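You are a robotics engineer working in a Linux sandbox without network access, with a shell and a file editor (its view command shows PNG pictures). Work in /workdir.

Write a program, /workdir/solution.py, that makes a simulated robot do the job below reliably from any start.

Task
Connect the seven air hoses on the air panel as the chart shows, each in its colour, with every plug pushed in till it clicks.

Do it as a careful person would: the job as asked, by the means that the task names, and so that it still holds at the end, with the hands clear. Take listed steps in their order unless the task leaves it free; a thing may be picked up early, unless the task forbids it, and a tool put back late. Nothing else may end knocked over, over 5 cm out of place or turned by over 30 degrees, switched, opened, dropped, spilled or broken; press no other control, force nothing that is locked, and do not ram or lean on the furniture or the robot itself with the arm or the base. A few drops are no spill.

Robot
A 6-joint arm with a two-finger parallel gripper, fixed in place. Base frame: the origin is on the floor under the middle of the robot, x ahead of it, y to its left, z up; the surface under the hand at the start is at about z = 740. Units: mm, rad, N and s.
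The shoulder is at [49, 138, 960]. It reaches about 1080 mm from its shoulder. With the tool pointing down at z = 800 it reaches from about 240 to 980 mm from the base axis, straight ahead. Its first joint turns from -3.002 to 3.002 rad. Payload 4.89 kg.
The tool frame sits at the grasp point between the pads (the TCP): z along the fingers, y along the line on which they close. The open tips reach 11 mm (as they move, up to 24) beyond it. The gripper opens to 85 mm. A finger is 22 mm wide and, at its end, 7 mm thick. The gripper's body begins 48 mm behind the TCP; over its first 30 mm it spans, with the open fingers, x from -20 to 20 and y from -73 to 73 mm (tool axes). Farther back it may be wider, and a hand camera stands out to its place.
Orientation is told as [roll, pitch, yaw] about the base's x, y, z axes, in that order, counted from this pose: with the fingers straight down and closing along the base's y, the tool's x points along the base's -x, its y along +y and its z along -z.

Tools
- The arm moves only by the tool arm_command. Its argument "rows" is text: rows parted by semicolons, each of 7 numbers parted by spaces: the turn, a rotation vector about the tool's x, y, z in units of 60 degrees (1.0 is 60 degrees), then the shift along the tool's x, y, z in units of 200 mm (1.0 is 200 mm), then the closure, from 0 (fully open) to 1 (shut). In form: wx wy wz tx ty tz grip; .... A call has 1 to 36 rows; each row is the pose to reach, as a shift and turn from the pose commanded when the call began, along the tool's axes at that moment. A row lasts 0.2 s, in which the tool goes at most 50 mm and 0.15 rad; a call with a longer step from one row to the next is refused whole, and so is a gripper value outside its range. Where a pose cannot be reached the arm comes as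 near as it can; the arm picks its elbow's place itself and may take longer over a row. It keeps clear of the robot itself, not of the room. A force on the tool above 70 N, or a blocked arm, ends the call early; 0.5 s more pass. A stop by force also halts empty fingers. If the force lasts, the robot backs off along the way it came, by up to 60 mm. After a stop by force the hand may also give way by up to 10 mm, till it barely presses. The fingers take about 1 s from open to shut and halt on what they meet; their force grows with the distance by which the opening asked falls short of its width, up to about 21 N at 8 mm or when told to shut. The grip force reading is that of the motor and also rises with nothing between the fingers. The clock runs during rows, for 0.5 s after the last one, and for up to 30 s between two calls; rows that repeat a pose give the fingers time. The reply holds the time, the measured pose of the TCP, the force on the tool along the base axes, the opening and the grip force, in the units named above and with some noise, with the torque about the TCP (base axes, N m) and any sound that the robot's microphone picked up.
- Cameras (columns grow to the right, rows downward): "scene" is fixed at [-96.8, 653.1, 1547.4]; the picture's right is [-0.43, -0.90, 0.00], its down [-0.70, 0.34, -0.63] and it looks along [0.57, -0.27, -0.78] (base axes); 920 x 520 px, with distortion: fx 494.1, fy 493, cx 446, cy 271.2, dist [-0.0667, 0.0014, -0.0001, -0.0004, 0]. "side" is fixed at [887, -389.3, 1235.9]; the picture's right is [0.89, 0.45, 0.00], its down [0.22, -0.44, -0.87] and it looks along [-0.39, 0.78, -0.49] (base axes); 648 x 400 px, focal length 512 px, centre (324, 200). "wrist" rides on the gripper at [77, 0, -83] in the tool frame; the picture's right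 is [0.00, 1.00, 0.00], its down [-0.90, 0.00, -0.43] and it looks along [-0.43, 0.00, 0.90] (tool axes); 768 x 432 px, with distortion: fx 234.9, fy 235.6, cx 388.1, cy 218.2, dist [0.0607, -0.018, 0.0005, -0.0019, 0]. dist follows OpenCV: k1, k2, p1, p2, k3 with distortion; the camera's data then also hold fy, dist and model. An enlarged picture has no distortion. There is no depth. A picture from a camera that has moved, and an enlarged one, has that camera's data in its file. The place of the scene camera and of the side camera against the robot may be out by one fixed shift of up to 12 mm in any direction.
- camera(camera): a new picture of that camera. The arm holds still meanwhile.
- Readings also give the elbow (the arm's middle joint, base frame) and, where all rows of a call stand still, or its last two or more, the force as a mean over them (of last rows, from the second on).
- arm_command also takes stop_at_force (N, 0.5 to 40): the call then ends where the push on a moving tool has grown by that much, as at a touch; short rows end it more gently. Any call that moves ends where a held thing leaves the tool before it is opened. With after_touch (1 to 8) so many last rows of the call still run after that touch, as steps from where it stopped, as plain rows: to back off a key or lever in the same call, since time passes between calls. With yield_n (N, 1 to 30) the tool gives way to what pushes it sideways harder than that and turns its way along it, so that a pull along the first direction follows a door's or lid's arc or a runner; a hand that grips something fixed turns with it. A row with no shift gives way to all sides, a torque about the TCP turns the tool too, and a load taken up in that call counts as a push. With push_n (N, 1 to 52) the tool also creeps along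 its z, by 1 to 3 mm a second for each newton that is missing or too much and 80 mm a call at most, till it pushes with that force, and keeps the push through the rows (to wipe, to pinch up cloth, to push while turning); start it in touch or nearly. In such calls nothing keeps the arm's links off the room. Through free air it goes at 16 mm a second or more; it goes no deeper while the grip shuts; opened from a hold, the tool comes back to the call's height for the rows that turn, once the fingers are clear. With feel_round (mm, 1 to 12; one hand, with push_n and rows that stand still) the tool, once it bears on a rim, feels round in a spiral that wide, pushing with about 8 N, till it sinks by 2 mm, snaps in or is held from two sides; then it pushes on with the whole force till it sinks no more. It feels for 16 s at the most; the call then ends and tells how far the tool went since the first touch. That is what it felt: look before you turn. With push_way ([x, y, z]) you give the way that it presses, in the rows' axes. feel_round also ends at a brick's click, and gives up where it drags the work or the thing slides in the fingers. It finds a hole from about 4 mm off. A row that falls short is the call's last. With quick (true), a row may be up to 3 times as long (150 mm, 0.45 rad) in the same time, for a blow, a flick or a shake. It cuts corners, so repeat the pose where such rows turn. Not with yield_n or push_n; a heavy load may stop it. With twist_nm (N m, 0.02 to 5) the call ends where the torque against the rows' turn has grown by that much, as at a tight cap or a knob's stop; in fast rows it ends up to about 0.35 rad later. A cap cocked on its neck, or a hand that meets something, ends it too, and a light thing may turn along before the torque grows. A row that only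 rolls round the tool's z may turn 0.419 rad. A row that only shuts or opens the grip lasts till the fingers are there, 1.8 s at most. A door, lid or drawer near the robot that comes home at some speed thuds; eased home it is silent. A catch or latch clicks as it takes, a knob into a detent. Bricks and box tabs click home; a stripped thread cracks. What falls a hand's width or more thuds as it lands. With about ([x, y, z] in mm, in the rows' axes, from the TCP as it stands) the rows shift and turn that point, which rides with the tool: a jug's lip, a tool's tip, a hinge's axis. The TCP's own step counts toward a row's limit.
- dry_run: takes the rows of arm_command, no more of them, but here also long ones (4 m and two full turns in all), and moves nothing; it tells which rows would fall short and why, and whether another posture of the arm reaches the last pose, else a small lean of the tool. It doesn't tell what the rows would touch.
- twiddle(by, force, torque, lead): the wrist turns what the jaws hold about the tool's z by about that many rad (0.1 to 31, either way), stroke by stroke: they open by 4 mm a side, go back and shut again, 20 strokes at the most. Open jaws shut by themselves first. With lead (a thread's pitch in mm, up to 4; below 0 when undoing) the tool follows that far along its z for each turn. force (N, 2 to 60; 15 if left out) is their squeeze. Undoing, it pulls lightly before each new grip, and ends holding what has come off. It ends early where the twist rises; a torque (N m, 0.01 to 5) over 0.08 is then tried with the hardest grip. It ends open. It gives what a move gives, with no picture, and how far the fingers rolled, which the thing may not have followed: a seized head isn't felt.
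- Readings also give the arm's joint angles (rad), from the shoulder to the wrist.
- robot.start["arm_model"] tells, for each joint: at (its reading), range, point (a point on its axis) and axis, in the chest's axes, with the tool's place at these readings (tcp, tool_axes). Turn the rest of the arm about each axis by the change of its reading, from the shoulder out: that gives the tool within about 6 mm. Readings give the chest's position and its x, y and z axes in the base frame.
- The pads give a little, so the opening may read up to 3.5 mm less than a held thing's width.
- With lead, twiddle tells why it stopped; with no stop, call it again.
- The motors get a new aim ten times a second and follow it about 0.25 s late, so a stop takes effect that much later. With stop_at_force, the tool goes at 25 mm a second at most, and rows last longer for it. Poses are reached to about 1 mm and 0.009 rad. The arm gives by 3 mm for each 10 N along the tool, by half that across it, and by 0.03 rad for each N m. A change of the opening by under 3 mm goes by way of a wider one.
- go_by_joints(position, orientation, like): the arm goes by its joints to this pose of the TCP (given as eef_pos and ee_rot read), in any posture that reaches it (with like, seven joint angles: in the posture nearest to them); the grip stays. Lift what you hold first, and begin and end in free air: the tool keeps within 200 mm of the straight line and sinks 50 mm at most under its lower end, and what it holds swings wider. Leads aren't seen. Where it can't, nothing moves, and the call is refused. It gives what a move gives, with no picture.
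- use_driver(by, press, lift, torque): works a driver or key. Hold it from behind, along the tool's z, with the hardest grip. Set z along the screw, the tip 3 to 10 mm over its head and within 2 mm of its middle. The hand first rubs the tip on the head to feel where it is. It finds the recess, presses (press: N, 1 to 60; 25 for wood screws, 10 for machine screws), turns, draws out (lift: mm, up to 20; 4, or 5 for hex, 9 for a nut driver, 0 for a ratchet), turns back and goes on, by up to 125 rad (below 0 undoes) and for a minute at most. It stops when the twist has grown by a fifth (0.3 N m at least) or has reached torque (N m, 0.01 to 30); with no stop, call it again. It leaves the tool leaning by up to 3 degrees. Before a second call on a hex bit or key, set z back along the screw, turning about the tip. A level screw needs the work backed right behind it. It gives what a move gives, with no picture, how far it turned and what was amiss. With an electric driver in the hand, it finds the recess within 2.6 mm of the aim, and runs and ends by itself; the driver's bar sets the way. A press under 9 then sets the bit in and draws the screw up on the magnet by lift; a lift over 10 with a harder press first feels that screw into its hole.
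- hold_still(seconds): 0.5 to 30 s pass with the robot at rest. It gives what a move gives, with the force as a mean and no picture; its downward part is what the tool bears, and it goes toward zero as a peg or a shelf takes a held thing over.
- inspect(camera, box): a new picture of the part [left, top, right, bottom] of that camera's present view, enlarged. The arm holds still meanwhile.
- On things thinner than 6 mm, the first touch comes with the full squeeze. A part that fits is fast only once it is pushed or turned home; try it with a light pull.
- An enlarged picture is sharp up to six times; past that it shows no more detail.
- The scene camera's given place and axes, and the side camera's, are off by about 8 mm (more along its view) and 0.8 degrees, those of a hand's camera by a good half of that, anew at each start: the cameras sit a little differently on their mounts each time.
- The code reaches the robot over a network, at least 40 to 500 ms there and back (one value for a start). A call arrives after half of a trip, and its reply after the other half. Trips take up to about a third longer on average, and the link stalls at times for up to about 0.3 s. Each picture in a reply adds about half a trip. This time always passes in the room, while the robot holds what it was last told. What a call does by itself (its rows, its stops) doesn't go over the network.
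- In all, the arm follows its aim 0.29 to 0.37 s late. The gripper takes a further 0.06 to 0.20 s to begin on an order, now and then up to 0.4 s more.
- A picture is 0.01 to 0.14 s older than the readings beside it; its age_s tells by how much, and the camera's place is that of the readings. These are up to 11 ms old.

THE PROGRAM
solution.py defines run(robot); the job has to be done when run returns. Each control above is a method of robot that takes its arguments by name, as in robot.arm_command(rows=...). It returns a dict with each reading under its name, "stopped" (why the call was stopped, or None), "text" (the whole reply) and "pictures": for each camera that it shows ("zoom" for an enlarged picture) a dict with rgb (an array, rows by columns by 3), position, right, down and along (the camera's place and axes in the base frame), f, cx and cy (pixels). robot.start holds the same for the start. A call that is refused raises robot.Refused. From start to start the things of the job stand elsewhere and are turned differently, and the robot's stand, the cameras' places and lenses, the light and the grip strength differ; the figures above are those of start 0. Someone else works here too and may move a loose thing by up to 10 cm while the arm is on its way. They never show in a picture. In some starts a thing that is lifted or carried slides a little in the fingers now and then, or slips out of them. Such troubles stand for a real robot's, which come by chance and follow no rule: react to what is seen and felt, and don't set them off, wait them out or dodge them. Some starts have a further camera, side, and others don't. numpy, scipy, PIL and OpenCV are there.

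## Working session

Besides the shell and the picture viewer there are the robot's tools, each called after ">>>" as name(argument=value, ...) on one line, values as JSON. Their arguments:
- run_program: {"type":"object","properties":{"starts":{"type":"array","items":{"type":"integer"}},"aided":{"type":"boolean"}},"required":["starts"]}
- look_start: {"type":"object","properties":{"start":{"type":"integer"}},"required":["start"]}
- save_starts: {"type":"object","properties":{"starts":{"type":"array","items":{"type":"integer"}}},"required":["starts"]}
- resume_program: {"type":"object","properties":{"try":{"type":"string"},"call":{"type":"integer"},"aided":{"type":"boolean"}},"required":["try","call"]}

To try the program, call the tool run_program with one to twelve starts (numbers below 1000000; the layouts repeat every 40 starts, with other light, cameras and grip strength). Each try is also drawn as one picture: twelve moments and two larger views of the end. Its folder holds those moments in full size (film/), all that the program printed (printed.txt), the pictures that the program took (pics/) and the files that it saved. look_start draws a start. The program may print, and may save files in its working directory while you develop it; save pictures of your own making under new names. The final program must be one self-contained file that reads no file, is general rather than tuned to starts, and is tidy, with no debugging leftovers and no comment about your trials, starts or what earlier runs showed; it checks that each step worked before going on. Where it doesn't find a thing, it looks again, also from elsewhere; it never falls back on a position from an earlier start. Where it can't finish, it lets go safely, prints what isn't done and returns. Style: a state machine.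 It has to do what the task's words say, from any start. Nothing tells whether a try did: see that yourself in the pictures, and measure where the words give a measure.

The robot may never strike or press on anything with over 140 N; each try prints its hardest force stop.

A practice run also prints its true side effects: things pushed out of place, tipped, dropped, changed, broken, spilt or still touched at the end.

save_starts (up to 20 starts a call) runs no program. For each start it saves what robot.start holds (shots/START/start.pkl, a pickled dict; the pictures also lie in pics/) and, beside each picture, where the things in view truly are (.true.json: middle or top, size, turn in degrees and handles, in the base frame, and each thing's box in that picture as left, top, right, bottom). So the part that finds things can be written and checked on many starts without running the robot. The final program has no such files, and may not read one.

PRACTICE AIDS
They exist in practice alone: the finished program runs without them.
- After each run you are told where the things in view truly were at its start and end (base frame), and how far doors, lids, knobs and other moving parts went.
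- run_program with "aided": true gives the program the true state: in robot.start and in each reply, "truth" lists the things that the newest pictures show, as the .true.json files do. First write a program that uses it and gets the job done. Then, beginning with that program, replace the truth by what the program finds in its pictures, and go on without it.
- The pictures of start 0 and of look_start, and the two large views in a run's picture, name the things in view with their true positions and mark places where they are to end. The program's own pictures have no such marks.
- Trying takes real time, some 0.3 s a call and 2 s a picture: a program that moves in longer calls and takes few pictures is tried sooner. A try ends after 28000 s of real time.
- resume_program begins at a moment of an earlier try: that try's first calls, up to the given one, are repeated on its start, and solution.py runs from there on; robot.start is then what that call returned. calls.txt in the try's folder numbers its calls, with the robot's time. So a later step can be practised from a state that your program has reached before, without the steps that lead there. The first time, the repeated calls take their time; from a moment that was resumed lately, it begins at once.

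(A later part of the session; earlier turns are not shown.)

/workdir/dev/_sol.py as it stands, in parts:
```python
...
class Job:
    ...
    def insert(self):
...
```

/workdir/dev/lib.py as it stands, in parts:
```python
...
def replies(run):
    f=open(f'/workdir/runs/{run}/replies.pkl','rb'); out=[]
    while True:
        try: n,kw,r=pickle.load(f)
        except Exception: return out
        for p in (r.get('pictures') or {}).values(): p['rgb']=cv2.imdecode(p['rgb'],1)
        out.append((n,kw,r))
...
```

```bash
cd /workdir && cat src/e_room.py src/f_plan.py
```

```text
# ------------------------------------------------------------------ keeping clear of things

class Room:
    """The bench, the panel, the chart and the hoses plugged in so far."""

    def __init__(self, panel):
        self.panel, self.chart = panel, None
        self.plugged = {}
        self.rebuild([])

    def rebuild(self, joined):
        """Takes in the plugs that are seated and the hoses that arch between the `joined` sockets."""
        parts = [part[:5] for part in PANEL_PARTS]
        for name, (u, v, top) in SOCKETS.items():
            parts.append((u - RING_RADIUS, u + RING_RADIUS, v - RING_RADIUS, v + RING_RADIUS, top))
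            if name in self.plugged:
                parts.append((u - 7.5, u + 7.5, v - 7.5, v + 7.5, top + BODY_HALF + FERRULE_END))
        self.boxes = np.array(parts, float)
        t = np.linspace(0, 1, 31)[:, None]
        hoses = [np.full((1, 3), 1e5)]
        for a, b in ((self.outlet(first), self.outlet(second)) for first, second in joined):
            rise = np.sqrt(HOSE_LENGTH ** 2 - ((b - a) ** 2).sum()) * 0.42
            hoses.append(a + (b - a) * t * t * (3 - 2 * t) + UP * rise * 4 * t * (1 - t))
        self.hoses = cKDTree(np.concatenate(hoses))

    def socket(self, name):
        return self.panel.apply(SOCKETS[name])

    def outlet(self, name):
        """Where the hose leaves a plug seated in this socket."""
        return self.socket(name) + UP * (BODY_HALF + FERRULE_END)

    def beside_boxes(self, points):
        u, v, z = self.panel.local(points).T[:, :, None]
        u0, u1, v0, v1, top = self.boxes.T
        return np.maximum(u0 - u, u - u1), np.maximum(v0 - v, v - v1), z - top

    def surface(self, points):
        """The height of whatever is under the points."""
        du, dv, _ = self.beside_boxes(np.reshape(points, (-1, 3)))
        return self.panel.p[2] + np.where((du < 0) & (dv < 0), self.boxes[:, 4], 0).max(1)

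    def resting_place(self, origin, ray, height):
        """Where the ray comes down to this height above the panel or the bench."""
        places = origin + np.outer((self.panel.p[2] + height + np.arange(54, -1, -1) - origin[2]) / ray[2], ray)
        return places[np.argmax(places[:, 2] - height <= self.surface(places) + 1e-6)]

    def chart_distance(self, points):
        if self.chart is None:
            return np.full(len(points), np.inf)
        x, y, z = self.chart.local(points).T
        return np.max([np.abs(x) - CHART_HALF_WIDTH, y - CHART_DEPTH, z - CHART_HEIGHT * np.cos(CHART_LEAN),
                       z * np.sin(CHART_LEAN) - y * np.cos(CHART_LEAN)], axis=0)

    def clearances(self, spheres):
        """Each sphere's distance from anything solid, and from the arching hoses."""
        points, radii = spheres[:, :3], spheres[:, 3]
        solid = np.minimum(points[:, 2] - self.panel.p[2], self.chart_distance(points))
        low = solid - radii < 150
        if low.any():
            gaps = np.array(self.beside_boxes(points[low]))
            boxes = np.linalg.norm(np.maximum(gaps, 0), axis=0) + np.minimum(gaps.max(0), 0)
            solid[low] = np.minimum(solid[low], boxes.min(1))
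        return solid - radii, np.minimum(self.hoses.query(points)[0] - radii - 2.5, 1e3)


# ------------------------------------------------------------------ planning

@dataclass
class Grasp:
    pose: Pose
    gap: float
    cost: float
    slant: float

    @property
    def plugs_in(self):
        """Whether the hand clears the panel when it holds the plug nose down."""
        return self.slant <= np.radians(51)

    def stand_off(self, distance=45.0):
        return self.pose.shifted(-self.pose.R[:, 2] * distance)


@dataclass
class Hold:
    """A plug in the hand: its pose in the tool frame, and the socket its hose's other end is in."""
    plug: Pose
    tether: str = None

    def tool_pose(self, middle, nose, side):
        """The tool pose that has the plug at `middle`, pointing along `nose`, the hand toward `side`."""
        R = axes_from(nose, side) @ axes_from(self.plug.R[:, 2], -UP).T
        return Pose(middle - R @ self.plug.p, R)

    def dangling_tip(self, pose):
        """Where the nose of the other plug hangs while the hose hangs free."""
        plug = pose.carrying(self.plug)
        nose = plug.R[:, 2]
        down = max(0.0, -nose[2])
        away = unit(level(pose.R[:, 2] * down - nose * (1 - down)))
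        return plug.p + away * 55 - UP * (HOSE_LENGTH + 28 - 56 * down)


class Planner:
    """Chooses poses and paths that the arm reaches and that touch nothing."""

    def __init__(self, arm, room):
        self.arm, self.room = arm, room

    def clearance(self, pose, gap, load=(), spare=14.0):
        """The least distance from solid things and from hoses; far below zero if out of reach."""
        links = self.arm.kinematics.links(pose, spare)
        if links is None:
            return -1e3, -1e3
        hand = hand_spheres(round(gap))
        solid, soft = self.room.clearances(np.r_[np.c_[pose.apply(hand[:, :3]), hand[:, 3]], links,
                                                 np.reshape(load, (-1, 4))])
        return solid.min(), soft.min()

    def path_cost(self, poses, gap, hold=None, dangling=False):
        """Grows with a path's length and with its nearness to hoses; infinite if it can't be taken."""
        path = self.arm.trace(poses, 25, 0.15)
        done = np.cumsum([0] + [np.linalg.norm(b.p - a.p) + 100 * turn_between(a, b) for a, b in zip(path, path[1:])])
        cost, solids = done[-1], []
        for pose in path:
            load = []
            if hold:
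                plug = pose.carrying(hold.plug)
                load = [(*point, 6) for point in on_axis(plug, [-16, 0, 19])]
                if dangling:
                    load += [(*(hold.dangling_tip(pose) + UP * z), 22) for z in range(22, 260, 40)]
                if hold.tether:
                    cost += 40 * max(0.0, self.hose_needed(hold.tether, plug) - HOSE_LENGTH + 25)
            solid, soft = self.clearance(pose, gap, load, spare=3.0)
            if solid < -100 and solids:
                return np.inf
            solids.append(solid)
            cost += (12 if dangling else 3) * max(0.0, 20 - soft)
        needed = np.minimum(15, np.minimum(solids[0] + 0.2 * done, solids[-1] + 0.2 * (done[-1] - done)))
        return cost if np.all(np.array(solids) >= needed - 1) else np.inf

    def hose_needed(self, tether, plug):
        """About how much hose it takes to reach from a seated plug to this one without pulling."""
        start, end = self.room.outlet(tether), on_axis(plug, [-FERRULE_END])[0]
        bends = np.array([angle_between(UP, end - start), angle_between(plug.R[:, 2], end - start)])
        return np.linalg.norm(end - start) + 16 * (bends - np.sin(bends)).sum()

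    def route(self, goal, gap, hold=None, dangling=False):
        """The poses to pass on the way to the goal, or None."""
        start, panel = self.arm.aim, self.room.panel

        def raised(pose, height, front):
            pull = max(0.0, panel.local(pose.p)[1] - front)
            return pose.shifted(UP * max(0.0, height - pose.p[2]) - panel.R[:, 1] * pull)

        options = [[goal]]
        for front, rise in itertools.product((np.inf, -130, -240), (0, 50, 100, 160, 240)):
            height = max(start.p[2], goal.p[2]) + rise
            options.append([raised(start, height, front), raised(goal, height, front), goal])
        options.sort(key=lambda poses: sum(np.linalg.norm(b.p - a.p) for a, b in zip([start] + poses, poses)))
        best, least = None, np.inf
        for poses in options:
            if sum(np.linalg.norm(b.p - a.p) for a, b in zip([start] + poses, poses)) < least - 150:
                cost = self.path_cost([start] + poses, gap, hold, dangling)
                if cost < least:
                    best, least = poses, cost
        return best

    def viewpoints(self, target, distance, zenith, bearing=-np.pi / 2):
        """Tool poses to look at the target from, the nearest to the wish first."""
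        changes = itertools.product((0, 50, 110), np.radians([0, 12, -12, 25]), np.radians([0, -30, 30, -60, 60]))
        for farther, lower, aside in sorted(changes, key=lambda c: c[0] / 200 + abs(c[1]) + abs(c[2]) / 2):
            pose = self.arm.looking_at(target, distance + farther, self.room.panel.yaw + bearing + aside,
                                       min(zenith + lower, 1.15))
            if min(self.clearance(pose, FULL_GAP)) > 25:
                yield pose

    def grasp(self, seen, slants):
        """The best way to take the plug with the tool at one of these angles to its nose, or None."""
        plug, best = seen.plug, None
        nose = plug.R[:, 2]
        colourful = np.minimum(sum(colour_share(seen.view, colour) for colour in COLOURS), 1)
        options = []
        for (slant, extra), roll, side in itertools.product(slants.items(), GRASP_ROLLS, (1, -1)):
            top = turn(nose, roll) @ axes_from(nose, UP)[:, 0]
            slant = np.radians(slant)
            z, x = nose * np.cos(slant) - top * np.sin(slant), nose * np.sin(slant) + top * np.cos(slant)
            R = axes_from(z, x * side)
            if z[2] < -0.4 and (side > 0 or slant > np.radians(60)):
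                options.append((extra + 25 * abs(R[2, 1]) + abs(roll) + (side < 0), len(options), slant, top, R))
        for base, _, slant, top, R in sorted(options):
            if best is not None and base >= best.cost:
                break
            for gap, narrow in ((32.0, 0.0), (24.0, 2.0)):
                grasp = self.deepest_grasp(plug, slant, top, R, gap)
                if grasp is None:
                    continue
                tips = grid([-10, -5, 0, 5, 10], np.r_[-7:0:2, 1:8:2], FINGER_TIP).reshape(-1, 3)
                tips[:, 1] += np.sign(tips[:, 1]) * gap / 2
                grasp.cost += base + narrow + 20 * seen.view.sample(colourful, grasp.pose.apply(tips)).mean()
                if best is None or grasp.cost < best.cost:
                    best = grasp
        return best

    def deepest_grasp(self, plug, slant, top, R, gap):
        """Slides the fingers down over the plug as far as there is room."""
        along = 8.5 - FINGER_HALF_WIDTH * np.sin(slant) if slant < np.radians(60) else 0.0
        for bite in np.arange(10, 3.9 if slant < np.radians(60) else 0.9, -0.5):
            tip = plug.p + plug.R[:, 2] * along - top * (bite - FINGER_HALF_WIDTH * abs(np.cos(slant)))
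            grasp = Grasp(Pose(tip - R[:, 2] * FINGER_TIP, R), gap, 0.4 * (10 - bite), slant)
            solid, soft = self.clearance(grasp.pose, gap)
            if solid < -bite:
                return None
            if solid >= 1.3:
                away, away_soft = self.clearance(grasp.stand_off(), gap, spare=6.0)
                grasp.cost += 0.15 * max(0.0, 20 - min(soft, away_soft))
                return grasp if away > 4 else None
        return None

    def lean(self, hold, name):
        """The side the hand leans to while it plugs into this socket, or None."""
        wish = np.pi if name in NUMBERS else -np.pi / 2
        options = []
        for change in np.radians(range(-70, 71, 10)):
            side = heading(self.room.panel.yaw + wish + change)
            seated = hold.tool_pose(self.room.socket(name) + UP * BODY_HALF, -UP, side)
            solid, soft = np.min([self.clearance(pose, 24) for pose in
                                  (seated, seated.shifted(UP * 45), seated.shifted(-seated.R[:, 2] * 60))], axis=0)
            if solid > -2:
                options.append((10 * abs(change) + 3 * max(0.0, 2 - solid) + 0.2 * max(0.0, 15 - soft), change, side))
        return min(options)[2] if options else None


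GRASP_ROLLS = np.radians([0, 8, -8, 16, -16, 24, -24, 40, -40, 60, -60, 90, -90, 135, -135, 180])
# Angles between the tool and the plug's nose, in degrees, each with what speaks against it.
PLUGGING_SLANTS = {45: 0.0, 40: 1.0, 49: 1.5, 34: 3.0}
MOVING_SLANTS = {90: 0.0, 75: 0.5, 105: 0.5, 62: 1.0, 120: 1.5, 135: 2.5}
```

```bash
cd /workdir && cat src/b_panel.py src/d_plugs.py
```

```text
# ------------------------------------------------------------------ finding the panel

def panel_pattern(cell, yaw):
    """The panel seen from above: its brightness, its brass, and where the pattern counts."""
    span = np.arange(-250, 250 + cell / 2, cell)
    u, v, _ = np.moveaxis(grid(span, span, 0) @ turn(UP, yaw) + [0, -75, 0], -1, 0)
    light = np.full(u.shape, 0.45, np.float32)
    for u0, u1, v0, v1, _, shade in PANEL_PARTS:
        light[(u > u0) & (u < u1) & (v > v0) & (v < v1)] = shade
    brass = np.zeros(u.shape, np.float32)
    for s in SOCKETS.values():
        brass += np.exp(-((u - s[0]) ** 2 + (v - s[1]) ** 2) / 130)
    area = (np.abs(u) < 205) & (v > -185) & (v < 55)
    return light, brass, area.astype(np.float32)


def correlation(image, pattern, area):
    pattern = (pattern - np.average(pattern, weights=area)) * area
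    total = cv2.matchTemplate(image, area, cv2.TM_CCORR)
    spread = cv2.matchTemplate(image * image, area, cv2.TM_CCORR) - total ** 2 / area.sum()
    return (cv2.matchTemplate(image, pattern, cv2.TM_CCORR)
            / np.sqrt((np.maximum(spread, 0) + 1e-4 * area.sum()) * (pattern ** 2).sum()))


def match_panel(view, middle, reach, yaws, cell):
    """The best place for the panel within `reach` of `middle`, and how well it matches (0 to 1)."""
    span = np.arange(-reach - 250, reach + 250 + cell / 2, cell / 2)
    top = view.sample(view.balanced(), grid(middle[0] + span, middle[1] + span, BENCH_Z + 42))
    brass = np.clip(brassiness(top) - cv2.blur(brassiness(top), (int(40 / cell) * 2 + 1,) * 2), 0, None)
    light, brass = (cv2.GaussianBlur(image.astype(np.float32), (0, 0), 1.5)[::2, ::2].copy()
                    for image in (top.mean(-1) / 255, brass))
    best = (-1.0, None)
    for yaw in yaws:
        want_light, want_brass, area = panel_pattern(cell, yaw)
        score = (correlation(light, want_light, area) + correlation(brass, want_brass, area)) / 2
        row, col = np.unravel_index(score.argmax(), score.shape)
        if score[row, col] > best[0]:
            found = upright(middle[0] - reach + col * cell, middle[1] - reach + row * cell, BENCH_Z, yaw)
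            best = (float(score[row, col]), Pose(found.apply([0, 75, 0]), found.R))
    return best


def find_panel(view):
    """Searches all the bench within the arm's reach."""
    _, rough = match_panel(view, np.zeros(2), 1000, np.radians(np.arange(0, 360, 5)), 10)
    return refind_panel(view, rough, 30, 6)


def refind_panel(view, panel, reach, degrees):
    yaws = panel.yaw + np.radians(np.arange(-degrees, degrees + 0.1, 0.75))
    return match_panel(view, panel.apply([0, -75, 0]), reach, yaws, 2.5)


def measure_socket(view, near, reach):
    """The pixel of the middle of a socket's bore, or None where it isn't seen cleanly."""
    scale = view.pixels_per_mm(near)
    if not view.inside(view.project(near), (RING_RADIUS + 2) * scale):
        return None
    if "brass" not in view.cache:
        view.cache["brass"] = brassiness(view.balanced()).astype(np.float32)
    brass = view.cache["brass"]
    angles = np.linspace(0, 2 * np.pi, 36, endpoint=False)
    ring = np.c_[np.cos(angles), np.sin(angles), 0 * angles]
    span = np.arange(-reach, reach + 0.1, 0.6)
    spots = (near + grid(span, span, 0)).reshape(-1, 1, 3)
    rise = (view.sample(brass, spots + ring[::2] * (BORE_RADIUS + 1.6))
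            - view.sample(brass, spots + ring[::2] * (BORE_RADIUS - 1.6)))
    middle = spots[(rise.mean(1) - 0.7 * rise.std(1)).argmax(), 0]
    radii = np.linspace(BORE_RADIUS - 2, BORE_RADIUS + 2, 33)
    for _ in range(3):
        profile = view.sample(brass, middle + ring[:, None] * radii[:, None])
        slope = np.clip(np.diff(profile, axis=1), 0, None) ** 2
        edge = (slope * (radii[1:] + radii[:-1]) / 2).sum(1) / (slope.sum(1) + 1e-12)
        terms = np.c_[ring[:, :2], np.ones(len(ring))]
        fit = np.linalg.lstsq(terms, edge, rcond=None)[0]
        middle = middle + [fit[0], fit[1], 0]
    contrast = profile[:, -4:].mean(1) - profile[:, :4].mean(1)
    clean = (np.std(terms @ fit - edge) < 0.2 and abs(fit[2] - BORE_RADIUS) < 0.6
             and contrast.min() > 0.08)
    return view.project(middle) if clean else None


def fit_panel(sightings, panel, mount):
    """The panel's pose and the hand camera's mounting error that explain the sockets seen.

    `sightings` lists (view, socket name, pixel). Also returns each sighting's error in mm.
    """
    views = list({id(view): view for view, _, _ in sightings}.values())
    groups = [[i for i, s in enumerate(sightings) if s[0] is view] for view in views]
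    sockets = np.array([SOCKETS[name] for _, name, _ in sightings])
    pixels = np.array([pixel for _, _, pixel in sightings])
    scale = np.array([view.pixels_per_mm(panel.apply(SOCKETS[name])) for view, name, _ in sightings])

    def errors(x):
        places, error = upright(*x[:4]).apply(sockets), np.zeros_like(pixels)
        for view, members in zip(views, groups):
            view.remount(x[4:])
            error[members] = (view.project(places[members]) - pixels[members]) / scale[members, None]
        return error

    def misfit(x):
        return np.r_[errors(x).ravel(), x[4:7] / 60, x[7:] * 10, (x[2] - BENCH_Z) / 100]

    x = least_squares(misfit, np.r_[panel.p, panel.yaw, mount], loss="soft_l1", f_scale=0.2,
                      x_scale=[1, 1, 1, 0.005, 1, 1, 1, 0.005, 0.005, 0.005]).x
    return upright(*x[:4]), x[4:], np.linalg.norm(errors(x), axis=1)



# ------------------------------------------------------------------ seeing plugs and hoses

def colour_share(view, colour):
    """For each pixel, how much of it is filled with this hose colour (0 to 1)."""
    if colour not in view.cache:
        r, g, b = np.moveaxis(cv2.GaussianBlur(view.balanced(), (0, 0), 0.7), -1, 0)
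        strength, stray, peak = {"blue": (b - r, np.maximum(g - 0.75 * b, 0) * 2, b),
                                 "yellow": ((r + g) / 2 - b, np.maximum(np.abs(g - 0.85 * r) - 0.15 * r, 0) * 3, r),
                                 "red": (r - (g + b) / 2, np.maximum(np.abs(g - b) - 0.08 * r, 0) * 2, r)}[colour]
        near = np.ones((7, 7), np.uint8)
        pure = cv2.dilate(np.clip(((strength - stray) / (peak + 20) - 0.26) / 0.1, 0, 1), near)
        strength = np.maximum(strength - stray, 0)
        view.cache[colour] = pure * np.clip((strength / (cv2.dilate(strength, near) + 1) - 0.3) / 0.4, 0, 1)
    return view.cache[colour]


def plug_pose(middle, nose, roll=0.0):
    """A plug's frame: the middle of its body, z toward its nose, x out of the flat on top."""
    return Pose(np.array(middle, float), axes_from(nose, UP + [1e-6, 0, 0]) @ turn(UP, roll))


def on_axis(plug, distances):
    return plug.p + np.outer(distances, plug.R[:, 2])


def outline(view, plug):
    """The body's outline in the picture: its corners and each side's outward normal."""
    pixels = view.project(plug.apply(PLUG_CORNERS))
    corners = pixels[cv2.convexHull(pixels.astype(np.float32), returnPoints=False)[:, 0]]
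    return corners, unit((np.roll(corners, -1, 0) - corners)[:, ::-1] * [1, -1])


def outside_by(view, plug, pixels):
    corners, normals = outline(view, plug)
    return (pixels @ normals.T - (corners * normals).sum(1)).max(1) / view.pixels_per_mm(plug.p)


def plug_edges(view, colour, plug, reach):
    """Pixels of the coloured edge near the body's outline, and how many places were searched."""
    corners, normals = outline(view, plug)
    scale, closed = view.pixels_per_mm(plug.p), np.r_[corners, corners[:1]]
    along = np.r_[0, np.cumsum(np.linalg.norm(np.diff(closed, axis=0), axis=1))]
    at = (np.arange(72) + 0.5) / 72 * along[-1]
    places = np.c_[np.interp(at, along, closed[:, 0]), np.interp(at, along, closed[:, 1])]
    normals = normals[np.searchsorted(along, at) - 1]
    steel = view.project(on_axis(plug, PLUG_ENDS[:, 0]))
    free = (np.linalg.norm(places[:, None] - steel, axis=-1) > PLUG_ENDS[:, 1] * scale).all(1)
    free &= view.inside(places, reach * scale)
    steps = np.linspace(-1, 1, 25) * max(reach * scale, 2.5)
    profile = read_pixels(colour_share(view, colour), places[:, None] + normals[:, None] * steps[:, None])
    fall = (profile[:, :-1] >= 0.5) & (profile[:, 1:] < 0.5)
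    k = np.where(fall, np.abs(steps[:-1]), np.inf).argmin(1)
    before, after = profile[np.arange(72), k], profile[np.arange(72), k + 1]
    offset = steps[k] + (steps[1] - steps[0]) * (before - 0.5) / np.maximum(before - after, 1e-3)
    return (places + normals * offset[:, None])[free & fall.any(1)], max(int(free.sum()), 20)


def fit_plug(views, colour, guess, slack):
    """The plug's pose that suits its outline in all views, and the worst view's match (0 to 1).

    `slack` tells how far the guess may be out along and about the plug's x, y and z.
    """
    def pose(x):
        return Pose(guess.apply(x[:3]), guess.R @ turn(x[3:6], 1.0))

    def errors(x):
        """In mm; the last unknown is by how many pixels blur has eaten into the outline."""
        return [outside_by(view, pose(x), pixels) + x[6] / scale
                for view, (pixels, _), scale in zip(views, edges, scales)]

    def misfit(x):
        error = np.concatenate(errors(x))
        return np.r_[error / (1 + (error * 6 / reach) ** 2) ** 0.3, x[:6] / slack * 0.4, x[6] * 0.8]

    x, scales = np.zeros(7), [view.pixels_per_mm(guess.p) for view in views]
    for reach in (6.0, 3.5, 1.8, 1.2):
        edges = [plug_edges(view, colour, pose(x), reach) for view in views]
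        x = least_squares(misfit, x, x_scale=[1, 1, 1, 0.1, 0.1, 0.2, 1], max_nfev=12, ftol=1e-3).x
    match = min((np.abs(error) < 0.4 + 0.5 / scale).sum() / count
                for error, (_, count), scale in zip(errors(x), edges, scales))
    return pose(x), float(match)


def hose_behind(view, colour, plug):
    """How clearly a hose leaves the plug's tail, past a steel ferrule, with none at its nose."""
    share = colour_share(view, colour)
    across = unit(np.cross(plug.R[:, 2], plug.p - view.pose.p))
    band = on_axis(plug, [-25, -28, -31, 26, 29, 32])[:, None] + np.outer([-3, -1.5, 0, 1.5, 3], across)
    hose = view.sample(share, band).max(1)
    return float(hose[:3].mean() - 0.5 * hose[3:].mean())


@dataclass
class Sighting:
    """A loose plug seen in a picture; `paired` if its hose visibly ends in another loose plug."""
    plug: Pose
    view: View
    match: float
    paired: bool = False


def guess_plug(view, colour, pixel, room):
    """Rough poses, lying flat and standing on its nose, of a plug whose body shows at this pixel."""
    share, ray = colour_share(view, colour), view.rays(pixel)[0]
    body = np.array([(y, s) for y in (-5, 0, 5) for s in (-9, -4, 4, 9)], float)
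    bare = np.array([(y, s) for y in (-11, 11) for s in (-9, 0, 9)] + [(0, 19), (0, 24), (0, -18)], float)
    guesses = []
    for pitch in (0.0, 0.6):
        middle = room.resting_place(view.pose.p, ray, BODY_RADIUS + 20 * np.sin(pitch))
        scored = []
        for yaw in np.radians(range(0, 360, 10)):
            plug = plug_pose(middle, heading(yaw) * np.cos(pitch) - UP * np.sin(pitch))
            axes = np.array([unit(np.cross(plug.R[:, 2], ray)), plug.R[:, 2]])
            score = view.sample(share, middle + body @ axes).mean() - view.sample(share, middle + bare @ axes).mean()
            scored.append((score + 0.5 * hose_behind(view, colour, plug), yaw, plug))
        guesses.append(max(scored)[2])
    return guesses


def loose_plugs(view, colour, room):
    """All plugs of this colour that lie loose in the picture."""
    mask = (colour_share(view, colour) > 0.5).astype(np.uint8)
    depth = cv2.GaussianBlur(cv2.distanceTransform(mask, cv2.DIST_L2, 5), (0, 0), 1.5)
    peaks = np.argwhere((depth >= cv2.dilate(depth, np.ones((5, 5), np.uint8))) & (depth > 1.5))[:, ::-1]
    fixed = room.panel.apply([place + UP * (BODY_HALF if name in room.plugged else -3)
                              for name, place in SOCKETS.items()])
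    tried, found = list(view.project(fixed)), []
    for pixel in sorted(peaks, key=lambda p: -depth[p[1], p[0]]):
        ray = view.rays(pixel)[0]
        if ray[2] > -0.25:
            continue
        middle = room.resting_place(view.pose.p, ray, BODY_RADIUS)
        scale = view.pixels_per_mm(middle)
        if (not 4 < depth[pixel[1], pixel[0]] / scale < 12 or room.chart_distance(middle[None])[0] < 0
                or np.linalg.norm(np.array(tried) - pixel, axis=1).min() < 11 * scale):
            continue
        tried.append(pixel)
        flat, raised = guess_plug(view, colour, pixel, room)
        fits = [fit_plug([view], colour, flat, np.array([0.5, 8, 8, 0.5, 0.01, 0.03])),
                fit_plug([view], colour, raised, np.array([3, 8, 3, 0.5, 0.15, 0.2]))]
        flat, raised = (match + 0.3 * hose_behind(view, colour, plug) for plug, match in fits)
        plug, match = fits[1 if raised > flat + 0.12 else 0]
        if match > 0.55 and hose_behind(view, colour, plug) > 0.3:
            found.append(Sighting(plug, view, match))
    pieces = cv2.connectedComponents(cv2.dilate(mask, np.ones((3, 3), np.uint8)))[1]
    tails = [np.clip(view.project(on_axis(seen.plug, [-28])[0]), 0, view.size - 1).astype(int) for seen in found]
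    hoses = [pieces[row, column] for column, row in tails]
    for seen, hose in zip(found, hoses):
        seen.paired = hose > 0 and hoses.count(hose) == 2
    return found


def locate_plug(first, view, colour, room):
    """The plug of an earlier sighting, placed in space by a second picture; None if it has moved or is hidden."""
    best = None
    for second in loose_plugs(view, colour, room):
        eyes = np.array([first.view.pose.p, view.pose.p])
        rays = unit(np.array([first.plug.p, second.plug.p]) - eyes)
        depths = np.linalg.lstsq(rays.T * [1, -1], eyes[1] - eyes[0], rcond=None)[0]
        nearest = eyes + rays * depths[:, None]
        if np.linalg.norm(nearest[0] - nearest[1]) > 4 or np.linalg.norm(nearest[1] - second.plug.p) > 45:
            continue
        for pitch, roll in itertools.product((0.0, 0.45, 0.9, 1.3), (0.0, np.pi / 6)):
            nose = unit(level(second.plug.R[:, 2])) * np.cos(pitch) - UP * np.sin(pitch)
            plug, match = fit_plug([first.view, view], colour, plug_pose(nearest.mean(0), nose, roll),
                                   np.array([5, 5, 5, 0.6, 0.6, 0.5]))
            if best is None or match > best.match:
                best = Sighting(plug, view, match)
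            if match > 0.95:
                break
    return best if best is not None and best.match > 0.55 else None


# ------------------------------------------------------------------ the chart

def chart_face(chart):
    """The board's own frame: x to the right from the middle of its foot, y up its face."""
    return Pose(chart.p, chart.R @ turn([1, 0, 0], np.pi / 2 - CHART_LEAN))


def find_chart(view, panel):
    """Where the chart stands behind the panel, found by its row of tiles, or None."""
    colourful = np.minimum(sum(colour_share(view, colour) for colour in COLOURS), 1)
    scale = view.pixels_per_mm(panel.apply([0, 150, 30]))
    edge = TILE_MIDDLES[-1] + TILE_HALF

    def marks(xs, ys):
        return chart_face(upright(0, 0, 0, 0)).apply(grid(xs, ys, 0).reshape(-1, 3))

    def search(image, inner, outer, around, reach, step, turns):
        shifts = around + grid(*[np.arange(-r, r + step / 2, step) for r in reach], 0).reshape(-1, 3) @ panel.R.T
        best = []
        for yaw in turns:
            inside, beside = (view.sample(image, shifts[:, None] + points @ turn(UP, yaw).T).mean(1)
                              for points in (inner, outer))
            best.append(((inside - beside).max(), yaw, upright(*shifts[(inside - beside).argmax()], yaw)))
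        return max(best)

    rim = [TILE_ROW - TILE_HALF + 3, TILE_ROW + TILE_HALF - 3]
    inner = np.r_[marks(TILE_MIDDLES, rim), marks(np.r_[TILE_MIDDLES - 24, TILE_MIDDLES + 24], [TILE_ROW])]
    outer = np.r_[marks(TILE_MIDDLES[::2], [-10, 82]), marks([-edge - 18, edge + 18], [20, 36, 52])]
    _, yaw, chart = search(cv2.GaussianBlur(colourful, (0, 0), 6 * scale), inner, outer, panel.apply([0, 220, 0]),
                           (400, 180), 12, panel.yaw + np.radians(np.arange(-45, 46, 3)))
    outer = np.r_[marks(TILE_MIDDLES, [rim[0] - 6, rim[1] + 6]), marks([-edge - 3, edge + 3], [20, 36, 52]),
                  marks(TILE_MIDDLES[1:] - 29, [TILE_ROW])]
    for reach, step, blur in ((20, 2.0, 2.0), (3, 0.5, 1.2)):
        score, yaw, chart = search(cv2.GaussianBlur(colourful, (0, 0), blur * scale), inner, outer, chart.p,
                                   (reach, reach), step, yaw + np.arange(-10, 11) * step / 300)
    return chart if score > 0.3 else None


def read_links(view, chart):
    """The chart's (number, letter, colour) for each hose, or None if it can't be read for sure."""
    face, links = chart_face(chart), []
    for number, middle in zip(NUMBERS, TILE_MIDDLES):
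        tile = face.apply(grid(middle + np.arange(-20, 21, 4), TILE_ROW + np.arange(-20, 21, 4), 0))
        colour = max(COLOURS, key=lambda c: view.sample(colour_share(view, c), tile).mean())
        drawn = []
        for letter in LETTERS:
            line = np.linspace([SOCKETS[number][0], NUMBER_ROW, 0], [SOCKETS[letter][0], LETTER_ROW, 0], 40)[3:-3]
            band = face.apply(line[:, None] + np.outer([-2, 0, 2], unit(np.cross(line[1] - line[0], UP))))
            drawn.append(view.sample(colour_share(view, colour), band).max(1).mean())
        second, first = np.sort(drawn)[-2:]
        if first < 0.55 or second > first - 0.12:
            return None
        links.append((number, LETTERS[int(np.argmax(drawn))], colour))
    return links if len({letter for _, letter, _ in links}) == len(LETTERS) else None
```

```bash
cd /workdir && cat dev/hook.py dev/x_run.py dev/mk.py dev/build.py dev/lg.sh dev/lib.py dev/mod.py dev/tile.py; ls runs; ls runs/010_start0 | head -30; cat runs/010_start0/log.txt | tail -60
```

```text
# ---- dev only
import pickle as _pk, time as _t
class _Rec:
    def __init__(s,robot): s._r=robot; s.start=robot.start; s.Refused=robot.Refused; s.n=0; s.f=open('replies.pkl','wb'); _pk.dump(('start',{},s._slim(robot.start)),s.f); s.t0=_t.time()
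    def _slim(s,r):
        r=dict(r)
        if r.get('pictures'): r['pictures']={k:{**p,'rgb':cv2.imencode('.png',p['rgb'],[cv2.IMWRITE_PNG_COMPRESSION,1])[1]} for k,p in r['pictures'].items()}
        return r
    def __getattr__(s,name):
        def call(**kw):
            r=getattr(s._r,name)(**kw); s.n+=1; _pk.dump((name,kw,s._slim(r)),s.f); s.f.flush(); return r
        return call

import io as _io, os as _os, traceback as _tb
class _P(_pk.Pickler):
    def persistent_id(s,o):
        if isinstance(o,type) and globals().get(o.__name__) is o and o.__module__==Pose.__module__: return ('cls',o.__name__)
        if isinstance(o,_Rec): return ('robot',)
        if isinstance(o,State): return ('state',o.name)
class _U(_pk.Unpickler):
    def persistent_load(s,i): return globals()[i[1]] if i[0]=='cls' else s.robot if i[0]=='robot' else State[i[1]]
def _watch(job,tag,uv=(0,-80),size=330):
    r=job.arm.robot
    for cam in OPT.get('cams',('side','scene')):
        if cam not in job.arm.first_views: continue
        v=job.arm.first_views[cam]; c=job.room.panel.apply([*uv,90]); px=v.project(c); h=size*v.pixels_per_mm(c); hy=h*v.size[1]/v.size[0]
        box=[int(max(0,px[0]-h)),int(max(0,px[1]-hy)),int(min(v.size[0],px[0]+h)),int(min(v.size[1],px[1]+hy))]
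        try: cv2.imwrite(f'w{r.n:03d}_{tag}_{cam}.jpg',r.inspect(camera=cam,box=box)['pictures']['zoom']['rgb'][:,:,::-1])
        except Exception as e: print('watch',e)
def _pl(job,plug): return '(%.1f %.1f %.1f) yaw %.0f pitch %.0f'%(*job.room.panel.local(plug.p),np.degrees(wrap(azimuth(plug.R[:,2])-job.room.panel.yaw)),-np.degrees(np.arcsin(plug.R[2,2])))
def run(robot):
    import sys
    out=sys.stdout; sys.stdout=open('log.txt','w',buffering=1)
    np.set_printoptions(suppress=True,precision=2,linewidth=160)
    robot=_Rec(robot)
    if OPT.get('resume'):
        u=_U(open(OPT['resume'],'rb')); u.robot=robot; job,state,robot.n=u.load()
        for k,v in Job(type('R',(),{'start':_pk.load(open('/workdir/shots/0/start.pkl','rb'))})).__dict__.items(): job.__dict__.setdefault(k,v)
    else: job,state=Job(robot),State.FIND_PANEL
    _os.makedirs('st',exist_ok=True)
    for name in ('locate_plug',):
        def wrapped(*a,_f=globals()[name]):
            s=_f(*a); print('   located',s and (_pl(job,s.plug),round(s.match,2))); return s
        globals()[name]=wrapped
    steps=0
    try:
        while state is not State.DONE:
            print(f'[{robot.n}] t={job.arm.reply["clock"]:.0f} real={_t.time()-robot.t0:.0f} {state.name} {job.number}-{job.letter}',
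                  _pl(job,job.seen.plug)+' m%.2f'%job.seen.match if state is State.GRASP else ('held %s slant %.0f gap %.1f'%(job.hold.plug.p,np.degrees(np.arccos(job.hold.plug.R[2,2])),job.arm.gap) if job.hold else ''))
            if state.name in OPT.get('watch',()) and job.room: _watch(job,state.name)
            for v in list(job.arm.first_views.values())+([job.seen.view] if job.seen else []): v.cache.clear()
            if state.name in ('NEXT_HOSE','SIGHT','CARRY','INSERT','RECOVER','MOVE_HOSE','FINISH','CHECK','SEARCH'):
                with open(f'st/{robot.n:03d}_{state.name}.pkl','wb') as f: _P(f).dump((job,state,robot.n))
            if state is State.NEXT_HOSE and len(job.joined)>=OPT.get('hoses',99): break
            steps+=1
            if steps>OPT.get('steps',999): break
            state=job.step(state)
    except Exception: print(_tb.format_exc()); print(_tb.format_exc()[-400:],file=out)
    sys.stdout=out
    print('joined',job.joined,'clock',job.arm.reply['clock'],'real %.0f'%(_t.time()-robot.t0))
import sys; sys.path.insert(0,'/workdir/dev'); import mod
opt=eval('dict(%s)'%(sys.argv[1] if len(sys.argv)>1 else ''))
src=mod.source(); i=src.find('\ndef run(robot):')
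s=(src[:i] if i>0 else src)+open('/workdir/dev/hook.py').read()+'\nOPT=%r\n'%opt+open('/workdir/dev/x_run.py').read()
for f in sys.argv[2:]: s+=open(f).read()
open('/workdir/solution.py','w').write(s); compile(s,'solution.py','exec')
import sys; sys.path.insert(0,'/workdir/dev'); import mod
s=mod.source()
for f in sys.argv[1:]: s+=open(f).read()
open('/workdir/solution.py','w').write(s)
compile(s,'solution.py','exec')
#!/bin/bash
for d in "$@"; do echo "== $d"; grep -v '^\[.*\(NEXT_HOSE\|SIGHT\|RELEASE\|INSERT\)' $d/log.txt | sed 's/real=[0-9]* //' | cut -c1-150; done
import pickle,cv2,numpy as np,sys,json,glob
sys.path.insert(0,'/workdir/dev')
from scipy.optimize import least_squares
from scipy.spatial.transform import Rotation as Rot
from tile import tile
np.set_printoptions(suppress=True,precision=2,linewidth=160)
def L(f): return pickle.load(open(f,'rb'))
def cam(p,e=None):
    Rc=np.array([p['right'],p['down'],p['along']]).T; pos=np.array(p['position'])
    if e is not None: pos=pos+Rc@e[:3]; Rc=Rc@Rot.from_rotvec(e[3:6]/100).as_matrix()
    return pos,Rc
def proj(p,X,e=None):
    pos,Rc=cam(p,e); d=(X-pos)@Rc; x=d[...,0]/d[...,2];y=d[...,1]/d[...,2]
    k=p.get('dist',[0]*5); r=x*x+y*y; g=1+k[0]*r+k[1]*r*r
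    return np.stack([p['f']*(x*g+2*k[2]*x*y+k[3]*(r+2*x*x))+p['cx'],p.get('fy',p['f'])*(y*g+k[2]*(r+2*y*y)+2*k[3]*x*y)+p['cy']],-1)
def plane(p,o,ax,ay,xs,ys,e=None):
    gx,gy=np.meshgrid(xs,ys); uv=proj(p,o+gx[...,None]*ax+gy[...,None]*ay,e).astype(np.float32)
    return cv2.remap(np.ascontiguousarray(p['rgb'][:,:,::-1]),uv[...,0],uv[...,1],cv2.INTER_LINEAR)
def grid(im,xs,ys,step=20):
    for v in range(-1000,1000,step):
        if min(xs)<=v<=max(xs):
            i=int(np.argmin(abs(xs-v))); ov=im.copy(); cv2.line(ov,(i,0),(i,len(ys)),(0,255,0),1); im=cv2.addWeighted(ov,.35,im,.65,0); cv2.putText(im,str(v),(i-8,12),0,.35,(0,0,255),1)
        if min(ys)<=v<=max(ys):
            i=int(np.argmin(abs(ys-v))); ov=im.copy(); cv2.line(ov,(0,i),(len(xs),i),(0,255,0),1); im=cv2.addWeighted(ov,.35,im,.65,0); cv2.putText(im,str(v),(0,i+4),0,.35,(0,0,255),1)
    return im
def replies(run):
    f=open(f'/workdir/runs/{run}/replies.pkl','rb'); out=[]
    while True:
        try: n,kw,r=pickle.load(f)
        except Exception: return out
        for p in (r.get('pictures') or {}).values(): p['rgb']=cv2.imdecode(p['rgb'],1)
        out.append((n,kw,r))
def pics(run): return [(i,list(r['pictures'].values())[0]) for i,(n,kw,r) in enumerate(replies(run)) if n in('inspect','camera')]
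import glob,types,sys
def source(): return ''.join(open(f).read() for f in sorted(glob.glob('/workdir/src/*.py')))
def load():
    open('/workdir/dev/_sol.py','w').write(source())
    import importlib; sys.path.insert(0,'/workdir/dev')
    return importlib.import_module('_sol')
import sys,pickle,cv2,numpy as np
def rd(f):
    if f.endswith('pkl'): return pickle.load(open(f,'rb'))['rgb'][:,:,::-1].copy()
    return cv2.imread(f)
def tile(ims,cols=2,w=None,labels=None):
    W=w or max(i.shape[1] for i in ims)
    if w: ims=[cv2.resize(i,(w,int(i.shape[0]*w/i.shape[1])),interpolation=cv2.INTER_AREA) for i in ims]
    rows=[]
    for k in range(0,len(ims),cols):
        r=ims[k:k+cols]; H=max(i.shape[0] for i in r); o=np.zeros((H,W*cols,3),np.uint8)
        for j,i in enumerate(r):
            o[:i.shape[0],j*W:j*W+i.shape[1]]=i
            if labels: cv2.putText(o,labels[k+j],(j*W+5,18),0,.6,(255,0,255),2)
        rows.append(o)
    return np.vstack(rows)
if __name__=='__main__':
    out,cols,w=sys.argv[1],int(sys.argv[2]),int(sys.argv[3])
    fs=sys.argv[4:]
    cv2.imwrite(out,tile([rd(f) for f in fs],cols,w or None,[f.split('/')[-1][:-4] for f in fs]),[1,92])
003_start0
004_start0
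005_start0
006_start0
007_start0
008_start0
008_start24
008_start28
008_start35
008_start8
008_start9
009_start0
009_start9
010_start0
010_start24
010_start28
010_start35
calls.txt
film
film.png
log.txt
pics
printed.txt
replies.pkl
solution.py
st
w016_NEXT_HOSE_side.jpg
w017_NEXT_HOSE_scene.jpg
w062_NEXT_HOSE_side.jpg
w063_NEXT_HOSE_scene.jpg
w115_NEXT_HOSE_side.jpg
w116_NEXT_HOSE_scene.jpg
w161_NEXT_HOSE_side.jpg
w162_NEXT_HOSE_scene.jpg
w206_NEXT_HOSE_side.jpg
w207_NEXT_HOSE_scene.jpg
w223_RECOVER_side.jpg
w224_RECOVER_scene.jpg
poke -2 0 [ 0.3  2.3 -2.8] [ 0.05 -0.01  3.47]
push [  0.4   2.5 -11.1] [-0.22  1.16 10.97] ['heard: snap']
[92] t=155 real=184 RELEASE 6-E held [-2.45  0.   25.56] slant 45 gap 16.1
[95] t=159 real=186 SIGHT 6-E 
[97] t=162 real=189 GRASP 6-E (-170.9 -48.3 41.9) yaw 172 pitch 0 m0.98
   located ('(-170.9 -48.2 41.7) yaw 172 pitch -1', 0.91)
[104] t=174 real=197 CARRY 6-E held [-2.37 -0.   25.39] slant 45 gap 16.0
[106] t=180 real=205 INSERT 6-E held [-2.37 -0.   25.39] slant 45 gap 16.0
poke 0 0 [ 0.2  0.9 -2.7] [2.37 1.36 1.87]
push [  0.2   1.3 -11.2] [ 1.52 -1.45  9.86] ['heard: snap']
[112] t=187 real=214 RELEASE 6-E held [-2.37 -0.   25.39] slant 45 gap 16.0
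[115] t=191 real=217 NEXT_HOSE 6-E 
[117] t=191 real=220 SEARCH 5-F 
[119] t=196 real=224 SIGHT 5-F 
[121] t=199 real=227 GRASP 5-F (-305.8 -238.8 6.9) yaw 10 pitch 0 m1.00
   located ('(-306.4 -238.9 6.9) yaw 10 pitch 0', 0.9)
[128] t=211 real=236 CARRY 5-F held [-1.24  0.   25.  ] slant 45 gap 16.0
[131] t=226 real=256 INSERT 5-F held [-1.24  0.   25.  ] slant 45 gap 16.0
poke 0 0 [ 0.2  0.1 -3.3] [0.78 1.68 4.11]
push [  0.4   0.3 -10.7] [ 2.82  1.5  11.18] ['heard: snap']
[137] t=233 real=266 RELEASE 5-F held [-1.24  0.   25.  ] slant 45 gap 16.0
[140] t=237 real=269 SIGHT 5-F 
[142] t=240 real=272 GRASP 5-F (-138.7 -50.1 41.9) yaw 178 pitch -0 m1.00
   located ('(-138.9 -49.4 41.1) yaw 179 pitch -1', 0.89)
[149] t=251 real=280 CARRY 5-F held [-0.99  0.   26.18] slant 49 gap 16.0
[151] t=258 real=289 INSERT 5-F held [-0.99  0.   26.18] slant 49 gap 16.0
poke 0 0 [ 0.1  0.8 -3.3] [-0.61 -0.01  2.92]
push [  0.4   1.  -10.4] [ 0.65  0.17 11.39] []
push [  0.4   1.3 -12.5] [ 2.8  -0.95 13.64] ['heard: snap']
[158] t=266 real=300 RELEASE 5-F held [-0.99  0.   26.18] slant 49 gap 16.0
[161] t=270 real=304 NEXT_HOSE 5-F 
[163] t=270 real=307 SEARCH 4-B 
[165] t=275 real=310 SIGHT 4-B 
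[167] t=278 real=313 GRASP 4-B (-195.1 133.5 6.9) yaw 34 pitch 0 m0.86
   located ('(-195.1 133.8 6.6) yaw 34 pitch 0', 0.86)
[174] t=291 real=322 CARRY 4-B held [-1.76 -0.   25.57] slant 45 gap 16.2
[177] t=306 real=342 INSERT 4-B held [-1.76 -0.   25.57] slant 45 gap 16.2
poke 0 0 [ 0.1  1.  -2.3] [ 0.34 -0.36  4.  ]
push [  0.1   1.  -11. ] [ 0.31 -0.13 10.21] ['heard: snap']
[183] t=313 real=351 RELEASE 4-B held [-1.76 -0.   25.57] slant 45 gap 16.2
[186] t=318 real=354 SIGHT 4-B 
[188] t=320 real=358 GRASP 4-B (-355.6 -45.2 7.0) yaw -179 pitch -0 m0.90
   located ('(-355.8 -44.9 6.6) yaw -179 pitch -0', 0.9)
[195] t=332 real=366 CARRY 4-B held [-1.91 -0.   24.67] slant 45 gap 16.3
[197] t=338 real=374 INSERT 4-B held [-1.91 -0.   24.67] slant 45 gap 16.3
poke 0 0 [ 0.2  1.1 -3.1] [1.71 0.21 2.28]
push [  0.2   1.1 -11.7] [1.03 1.19 9.18] ['heard: snap']
[203] t=345 real=385 RELEASE 4-B held [-1.91 -0.   24.67] slant 45 gap 16.3
[206] t=350 real=391 NEXT_HOSE 4-B 
[208] t=350 real=393 SEARCH 3-A 
[212] t=358 real=401 SIGHT 3-A 
[214] t=361 real=404 GRASP 3-A (302.0 41.5 7.0) yaw 170 pitch 0 m1.00
   located ('(302.1 41.8 6.6) yaw 171 pitch -1', 0.93)
[221] t=373 real=412 CARRY 3-A held [-2.13 -0.   25.31] slant 45 gap 16.0
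CARRY: row 1 steps farther than a row can; nothing moved
[223] t=384 real=427 RECOVER 3-A held [-2.13 -0.   25.31] slant 45 gap 16.0
[225] t=384 real=430 FINISH 3-A held [-2.13 -0.   25.31] slant 45 gap 16.0
Not done: blue hose 1-D
Not done: yellow hose 2-C
Not done: blue hose 3-A
```

```bash
cd /workdir && cat > /tmp/t1.py <<'E'
import sys; sys.path.insert(0,'/workdir/dev')
from lib import *
R=replies('010_start0')
for i in (221,222,223):
    n,kw,r=R[i]; print(i,n,{k:(v if k!='rows' else (len(v.split(';')),v.split(';')[-2:])) for k,v in kw.items()}); print(r['text'][:900])
E
python3 /tmp/t1.py; tail -8 runs/010_start0/calls.txt | cut -c1-300
```

```text
221 arm_command {'rows': (2, ['0.00000 0.00000 0.00000 0.00000 0.00000 0.00000 1.00000', ' 0.00000 0.00000 0.00000 0.00000 0.00000 0.00000 1.00000'])}
clock: 372.8
eef_pos: [808.5, 217.3, 765.8]
ee_rot: [0.002, 0.801, -0.949]
wrist_force: [0.9, 0.9, 0.5]
mean force: [-0.01, 0.13, 0.16]
torque: [0.01, -0.01, -0.01]
finger_gap: 16.0
finger_force: 20.6
joint angles: [-0.068, 1.169, 0.0, 0.759, 1.349, 0.983, 0.702]
elbow: [450.0, -20.1, 1125.7]
joints allow a turn about the tool's z of: [2.269, -3.665]
chest position: [0.2, 0.1, 960.1]
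chest axes: [[1.0, 0.0, 0.0], [0.0, 1.0, 0.0], [0.0, 0.0, 1.0]]
222 arm_command {'rows': (17, [' -0.26576 -0.00661 0.26258 1.35068 -0.03132 -1.31164 1.00000', ' -0.27219 -0.00598 0.26798 1.38138 -0.03208 -1.34145 1.00000'])}
clock: 377.0
eef_pos: [803.3, 214.1, 1149.9]
ee_rot: [-0.002, 0.794, -1.344]
wrist_force: [0.4, -0.1, 0.2]
torque: [0.01, -0.02, -0.01]
finger_gap: 16.0
finger_force: 21.0
joint angles: [-0.113, 0.768, 0.0, 0.579, 1.021, 0.834, 1.103]
elbow: [355.0, -27.4, 1267.2]
joints allow a turn about the tool's z of: [1.92, -4.014]
chest position: [0.2, 0.1, 960.1]
chest axes: [[1.0, 0.0, 0.0], [0.0, 1.0, 0.0], [0.0, 0.0, 1.0]]
223 arm_command {'rows': (36, [' -0.01596 -0.81185 -2.12352 1.52528 -2.97339 1.53945 1.00000', ' 0.00943 -0.84982 -2.17083 1.59143 -3.01351 1.63106 1.00000'])}
clock: 383.9
eef_pos: [265.8, 364.5, 1150.1]
ee_rot: [0.651, -0.353, -0.048]
wrist_force: [0.1, 0.6, 0.3]
torque: [-0.03, 0.0, 0.02]
finger_gap: 16.0
finger_force: 21.0
joint angles: [0.485, -0.634, 0.0, 2.283, 2.281, 1.18, 0.545]
elbow: [-165.0, -110.6, 1304.1]
out of reach, approached as far as the arm can: row 29 (row 29: the arm would meet the robot's body; short by 23.0 mm and 0.122 rad)
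joints allow a turn about the tool's z of: [2.443, -3.491]
chest position: [0.2, 0.1, 960.1]
chest axes: [[1.0, 0.0001, 0.0], [-0.0001, 1.0, 0.0], [0.0, 0.0, 1.0]]
218 369.3 s arm_command
219 370.3 s arm_command
220 371.2 s arm_command
221 372.8 s arm_command
222 377.0 s arm_command
223 383.9 s arm_command
224 384.2 s inspect
225 384.4 s inspect
```

```bash
cd /workdir && for s in 24 28 35; do echo == $s; grep -A8 -B1 'INSERT' runs/010_start$s/log.txt | grep -v 'SIGHT\|located\|GRASP\|RELEASE\|--\|NEXT' | tail -22 | cut -c1-140; done
```

```text
== 24
poke 0 0 [ 0.4  0.3 -3.8] [ 1.28 -0.97  1.86]
push [ 0.5 -0.1 -9.2] [-1.55 -1.77 10.1 ] []
push [  0.5  -0.1 -13.1] [-0.38 -3.05  9.32] ['heard: snap']
[65] t=99 real=122 SEARCH 6-E 
[76] t=116 real=136 CARRY 6-E held [-2.39  0.   25.13] slant 45 gap 15.9
[79] t=131 real=157 INSERT 6-E held [-2.39  0.   25.13] slant 45 gap 15.9
poke 0 0 [ 0.7  0.2 -1.9] [1.8  0.62 2.74]
push [  0.7  -0.3 -10.5] [ 0.72 -1.93  9.15] ['heard: snap']
[97] t=155 real=180 CARRY 6-E held [-1.57  0.   25.3 ] slant 45 gap 16.0
[99] t=160 real=185 INSERT 6-E held [-1.57  0.   25.3 ] slant 45 gap 16.0
poke 0 0 [ 0.3 -0.4 -3. ] [ 1.2  -0.04  1.16]
push [ 0.2 -0.3 -9. ] [-0.95 -0.91  8.99] []
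push [ 0.3 -0.3 -9.8] [-1.57 -1.56 11.75] []
INSERT: the plug didn't click in
[106] t=168 real=196 RECOVER 6-E held [-1.57  0.   25.3 ] slant 45 gap 16.0
[108] t=168 real=198 FINISH 6-E held [-1.57  0.   25.3 ] slant 45 gap 16.0
Not done: blue hose 1-D
Not done: yellow hose 2-C
Not done: blue hose 3-A
Not done: yellow hose 4-B
Not done: yellow hose 5-F
Not done: blue hose 6-E
== 28
[29] t=55 real=58 CARRY 7-G held [-2.07 -0.   25.56] slant 45 gap 16.1
[32] t=71 real=79 INSERT 7-G held [-2.07 -0.   25.56] slant 45 gap 16.1
poke 0 0 [-0.1 -0.3 -0.6] [0.39 0.28 4.19]
push [ 0.2  1.8 -2.6] [ 0.07  2.39 22.65] []
push [ 0.2  1.5 -5.4] [ 0.39  2.64 23.62] []
INSERT: the plug didn't click in
[39] t=81 real=92 RECOVER 7-G held [-2.07 -0.   25.56] slant 45 gap 16.1
[41] t=81 real=95 FINISH 7-G held [-2.07 -0.   25.56] slant 45 gap 16.1
Not done: blue hose 1-D
Not done: yellow hose 2-C
Not done: blue hose 3-A
Not done: yellow hose 4-B
Not done: yellow hose 5-F
Not done: blue hose 6-E
== 35
poke 0 0 [-1.1  1.  -3.1] [-1.12  2.44  1.75]
push [-1.4  0.9 -9.6] [-2.28  3.47 10.53] []
push [ -1.4   1.  -13.8] [-1.94  4.37  9.33] ['heard: snap']
[51] t=99 real=108 CARRY 7-G held [-1.81 -0.   24.81] slant 45 gap 16.0
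[53] t=106 real=118 INSERT 7-G held [-1.81 -0.   24.81] slant 45 gap 16.0
poke 0 0 [-0.4  0.5 -2.4] [0.95 1.53 3.86]
push [ -0.3   0.5 -10. ] [-1.12  1.69  9.26] ['heard: snap']
[64] t=119 real=135 SEARCH 6-E 
[75] t=141 real=152 CARRY 6-E held [-2.25  0.   25.18] slant 45 gap 16.0
[78] t=157 real=173 INSERT 6-E held [-2.25  0.   25.18] slant 45 gap 16.0
poke 0 0 [ 0.2 -0.1 -0.9] [ 0.24 -1.52  4.28]
push [ 0.6  1.9 -1.6] [-0.67  2.47 22.74] []
push [ -0.2   0.8 -16.7] [ 3.32  3.02 23.36] []
INSERT: the plug didn't click in
[85] t=168 real=184 RECOVER 6-E held [-2.25  0.   25.18] slant 45 gap 16.0
[87] t=168 real=187 FINISH 6-E held [-2.25  0.   25.18] slant 45 gap 16.0
Not done: blue hose 1-D
Not done: yellow hose 2-C
Not done: blue hose 3-A
Not done: yellow hose 4-B
Not done: yellow hose 5-F
Not done: blue hose 6-E
```

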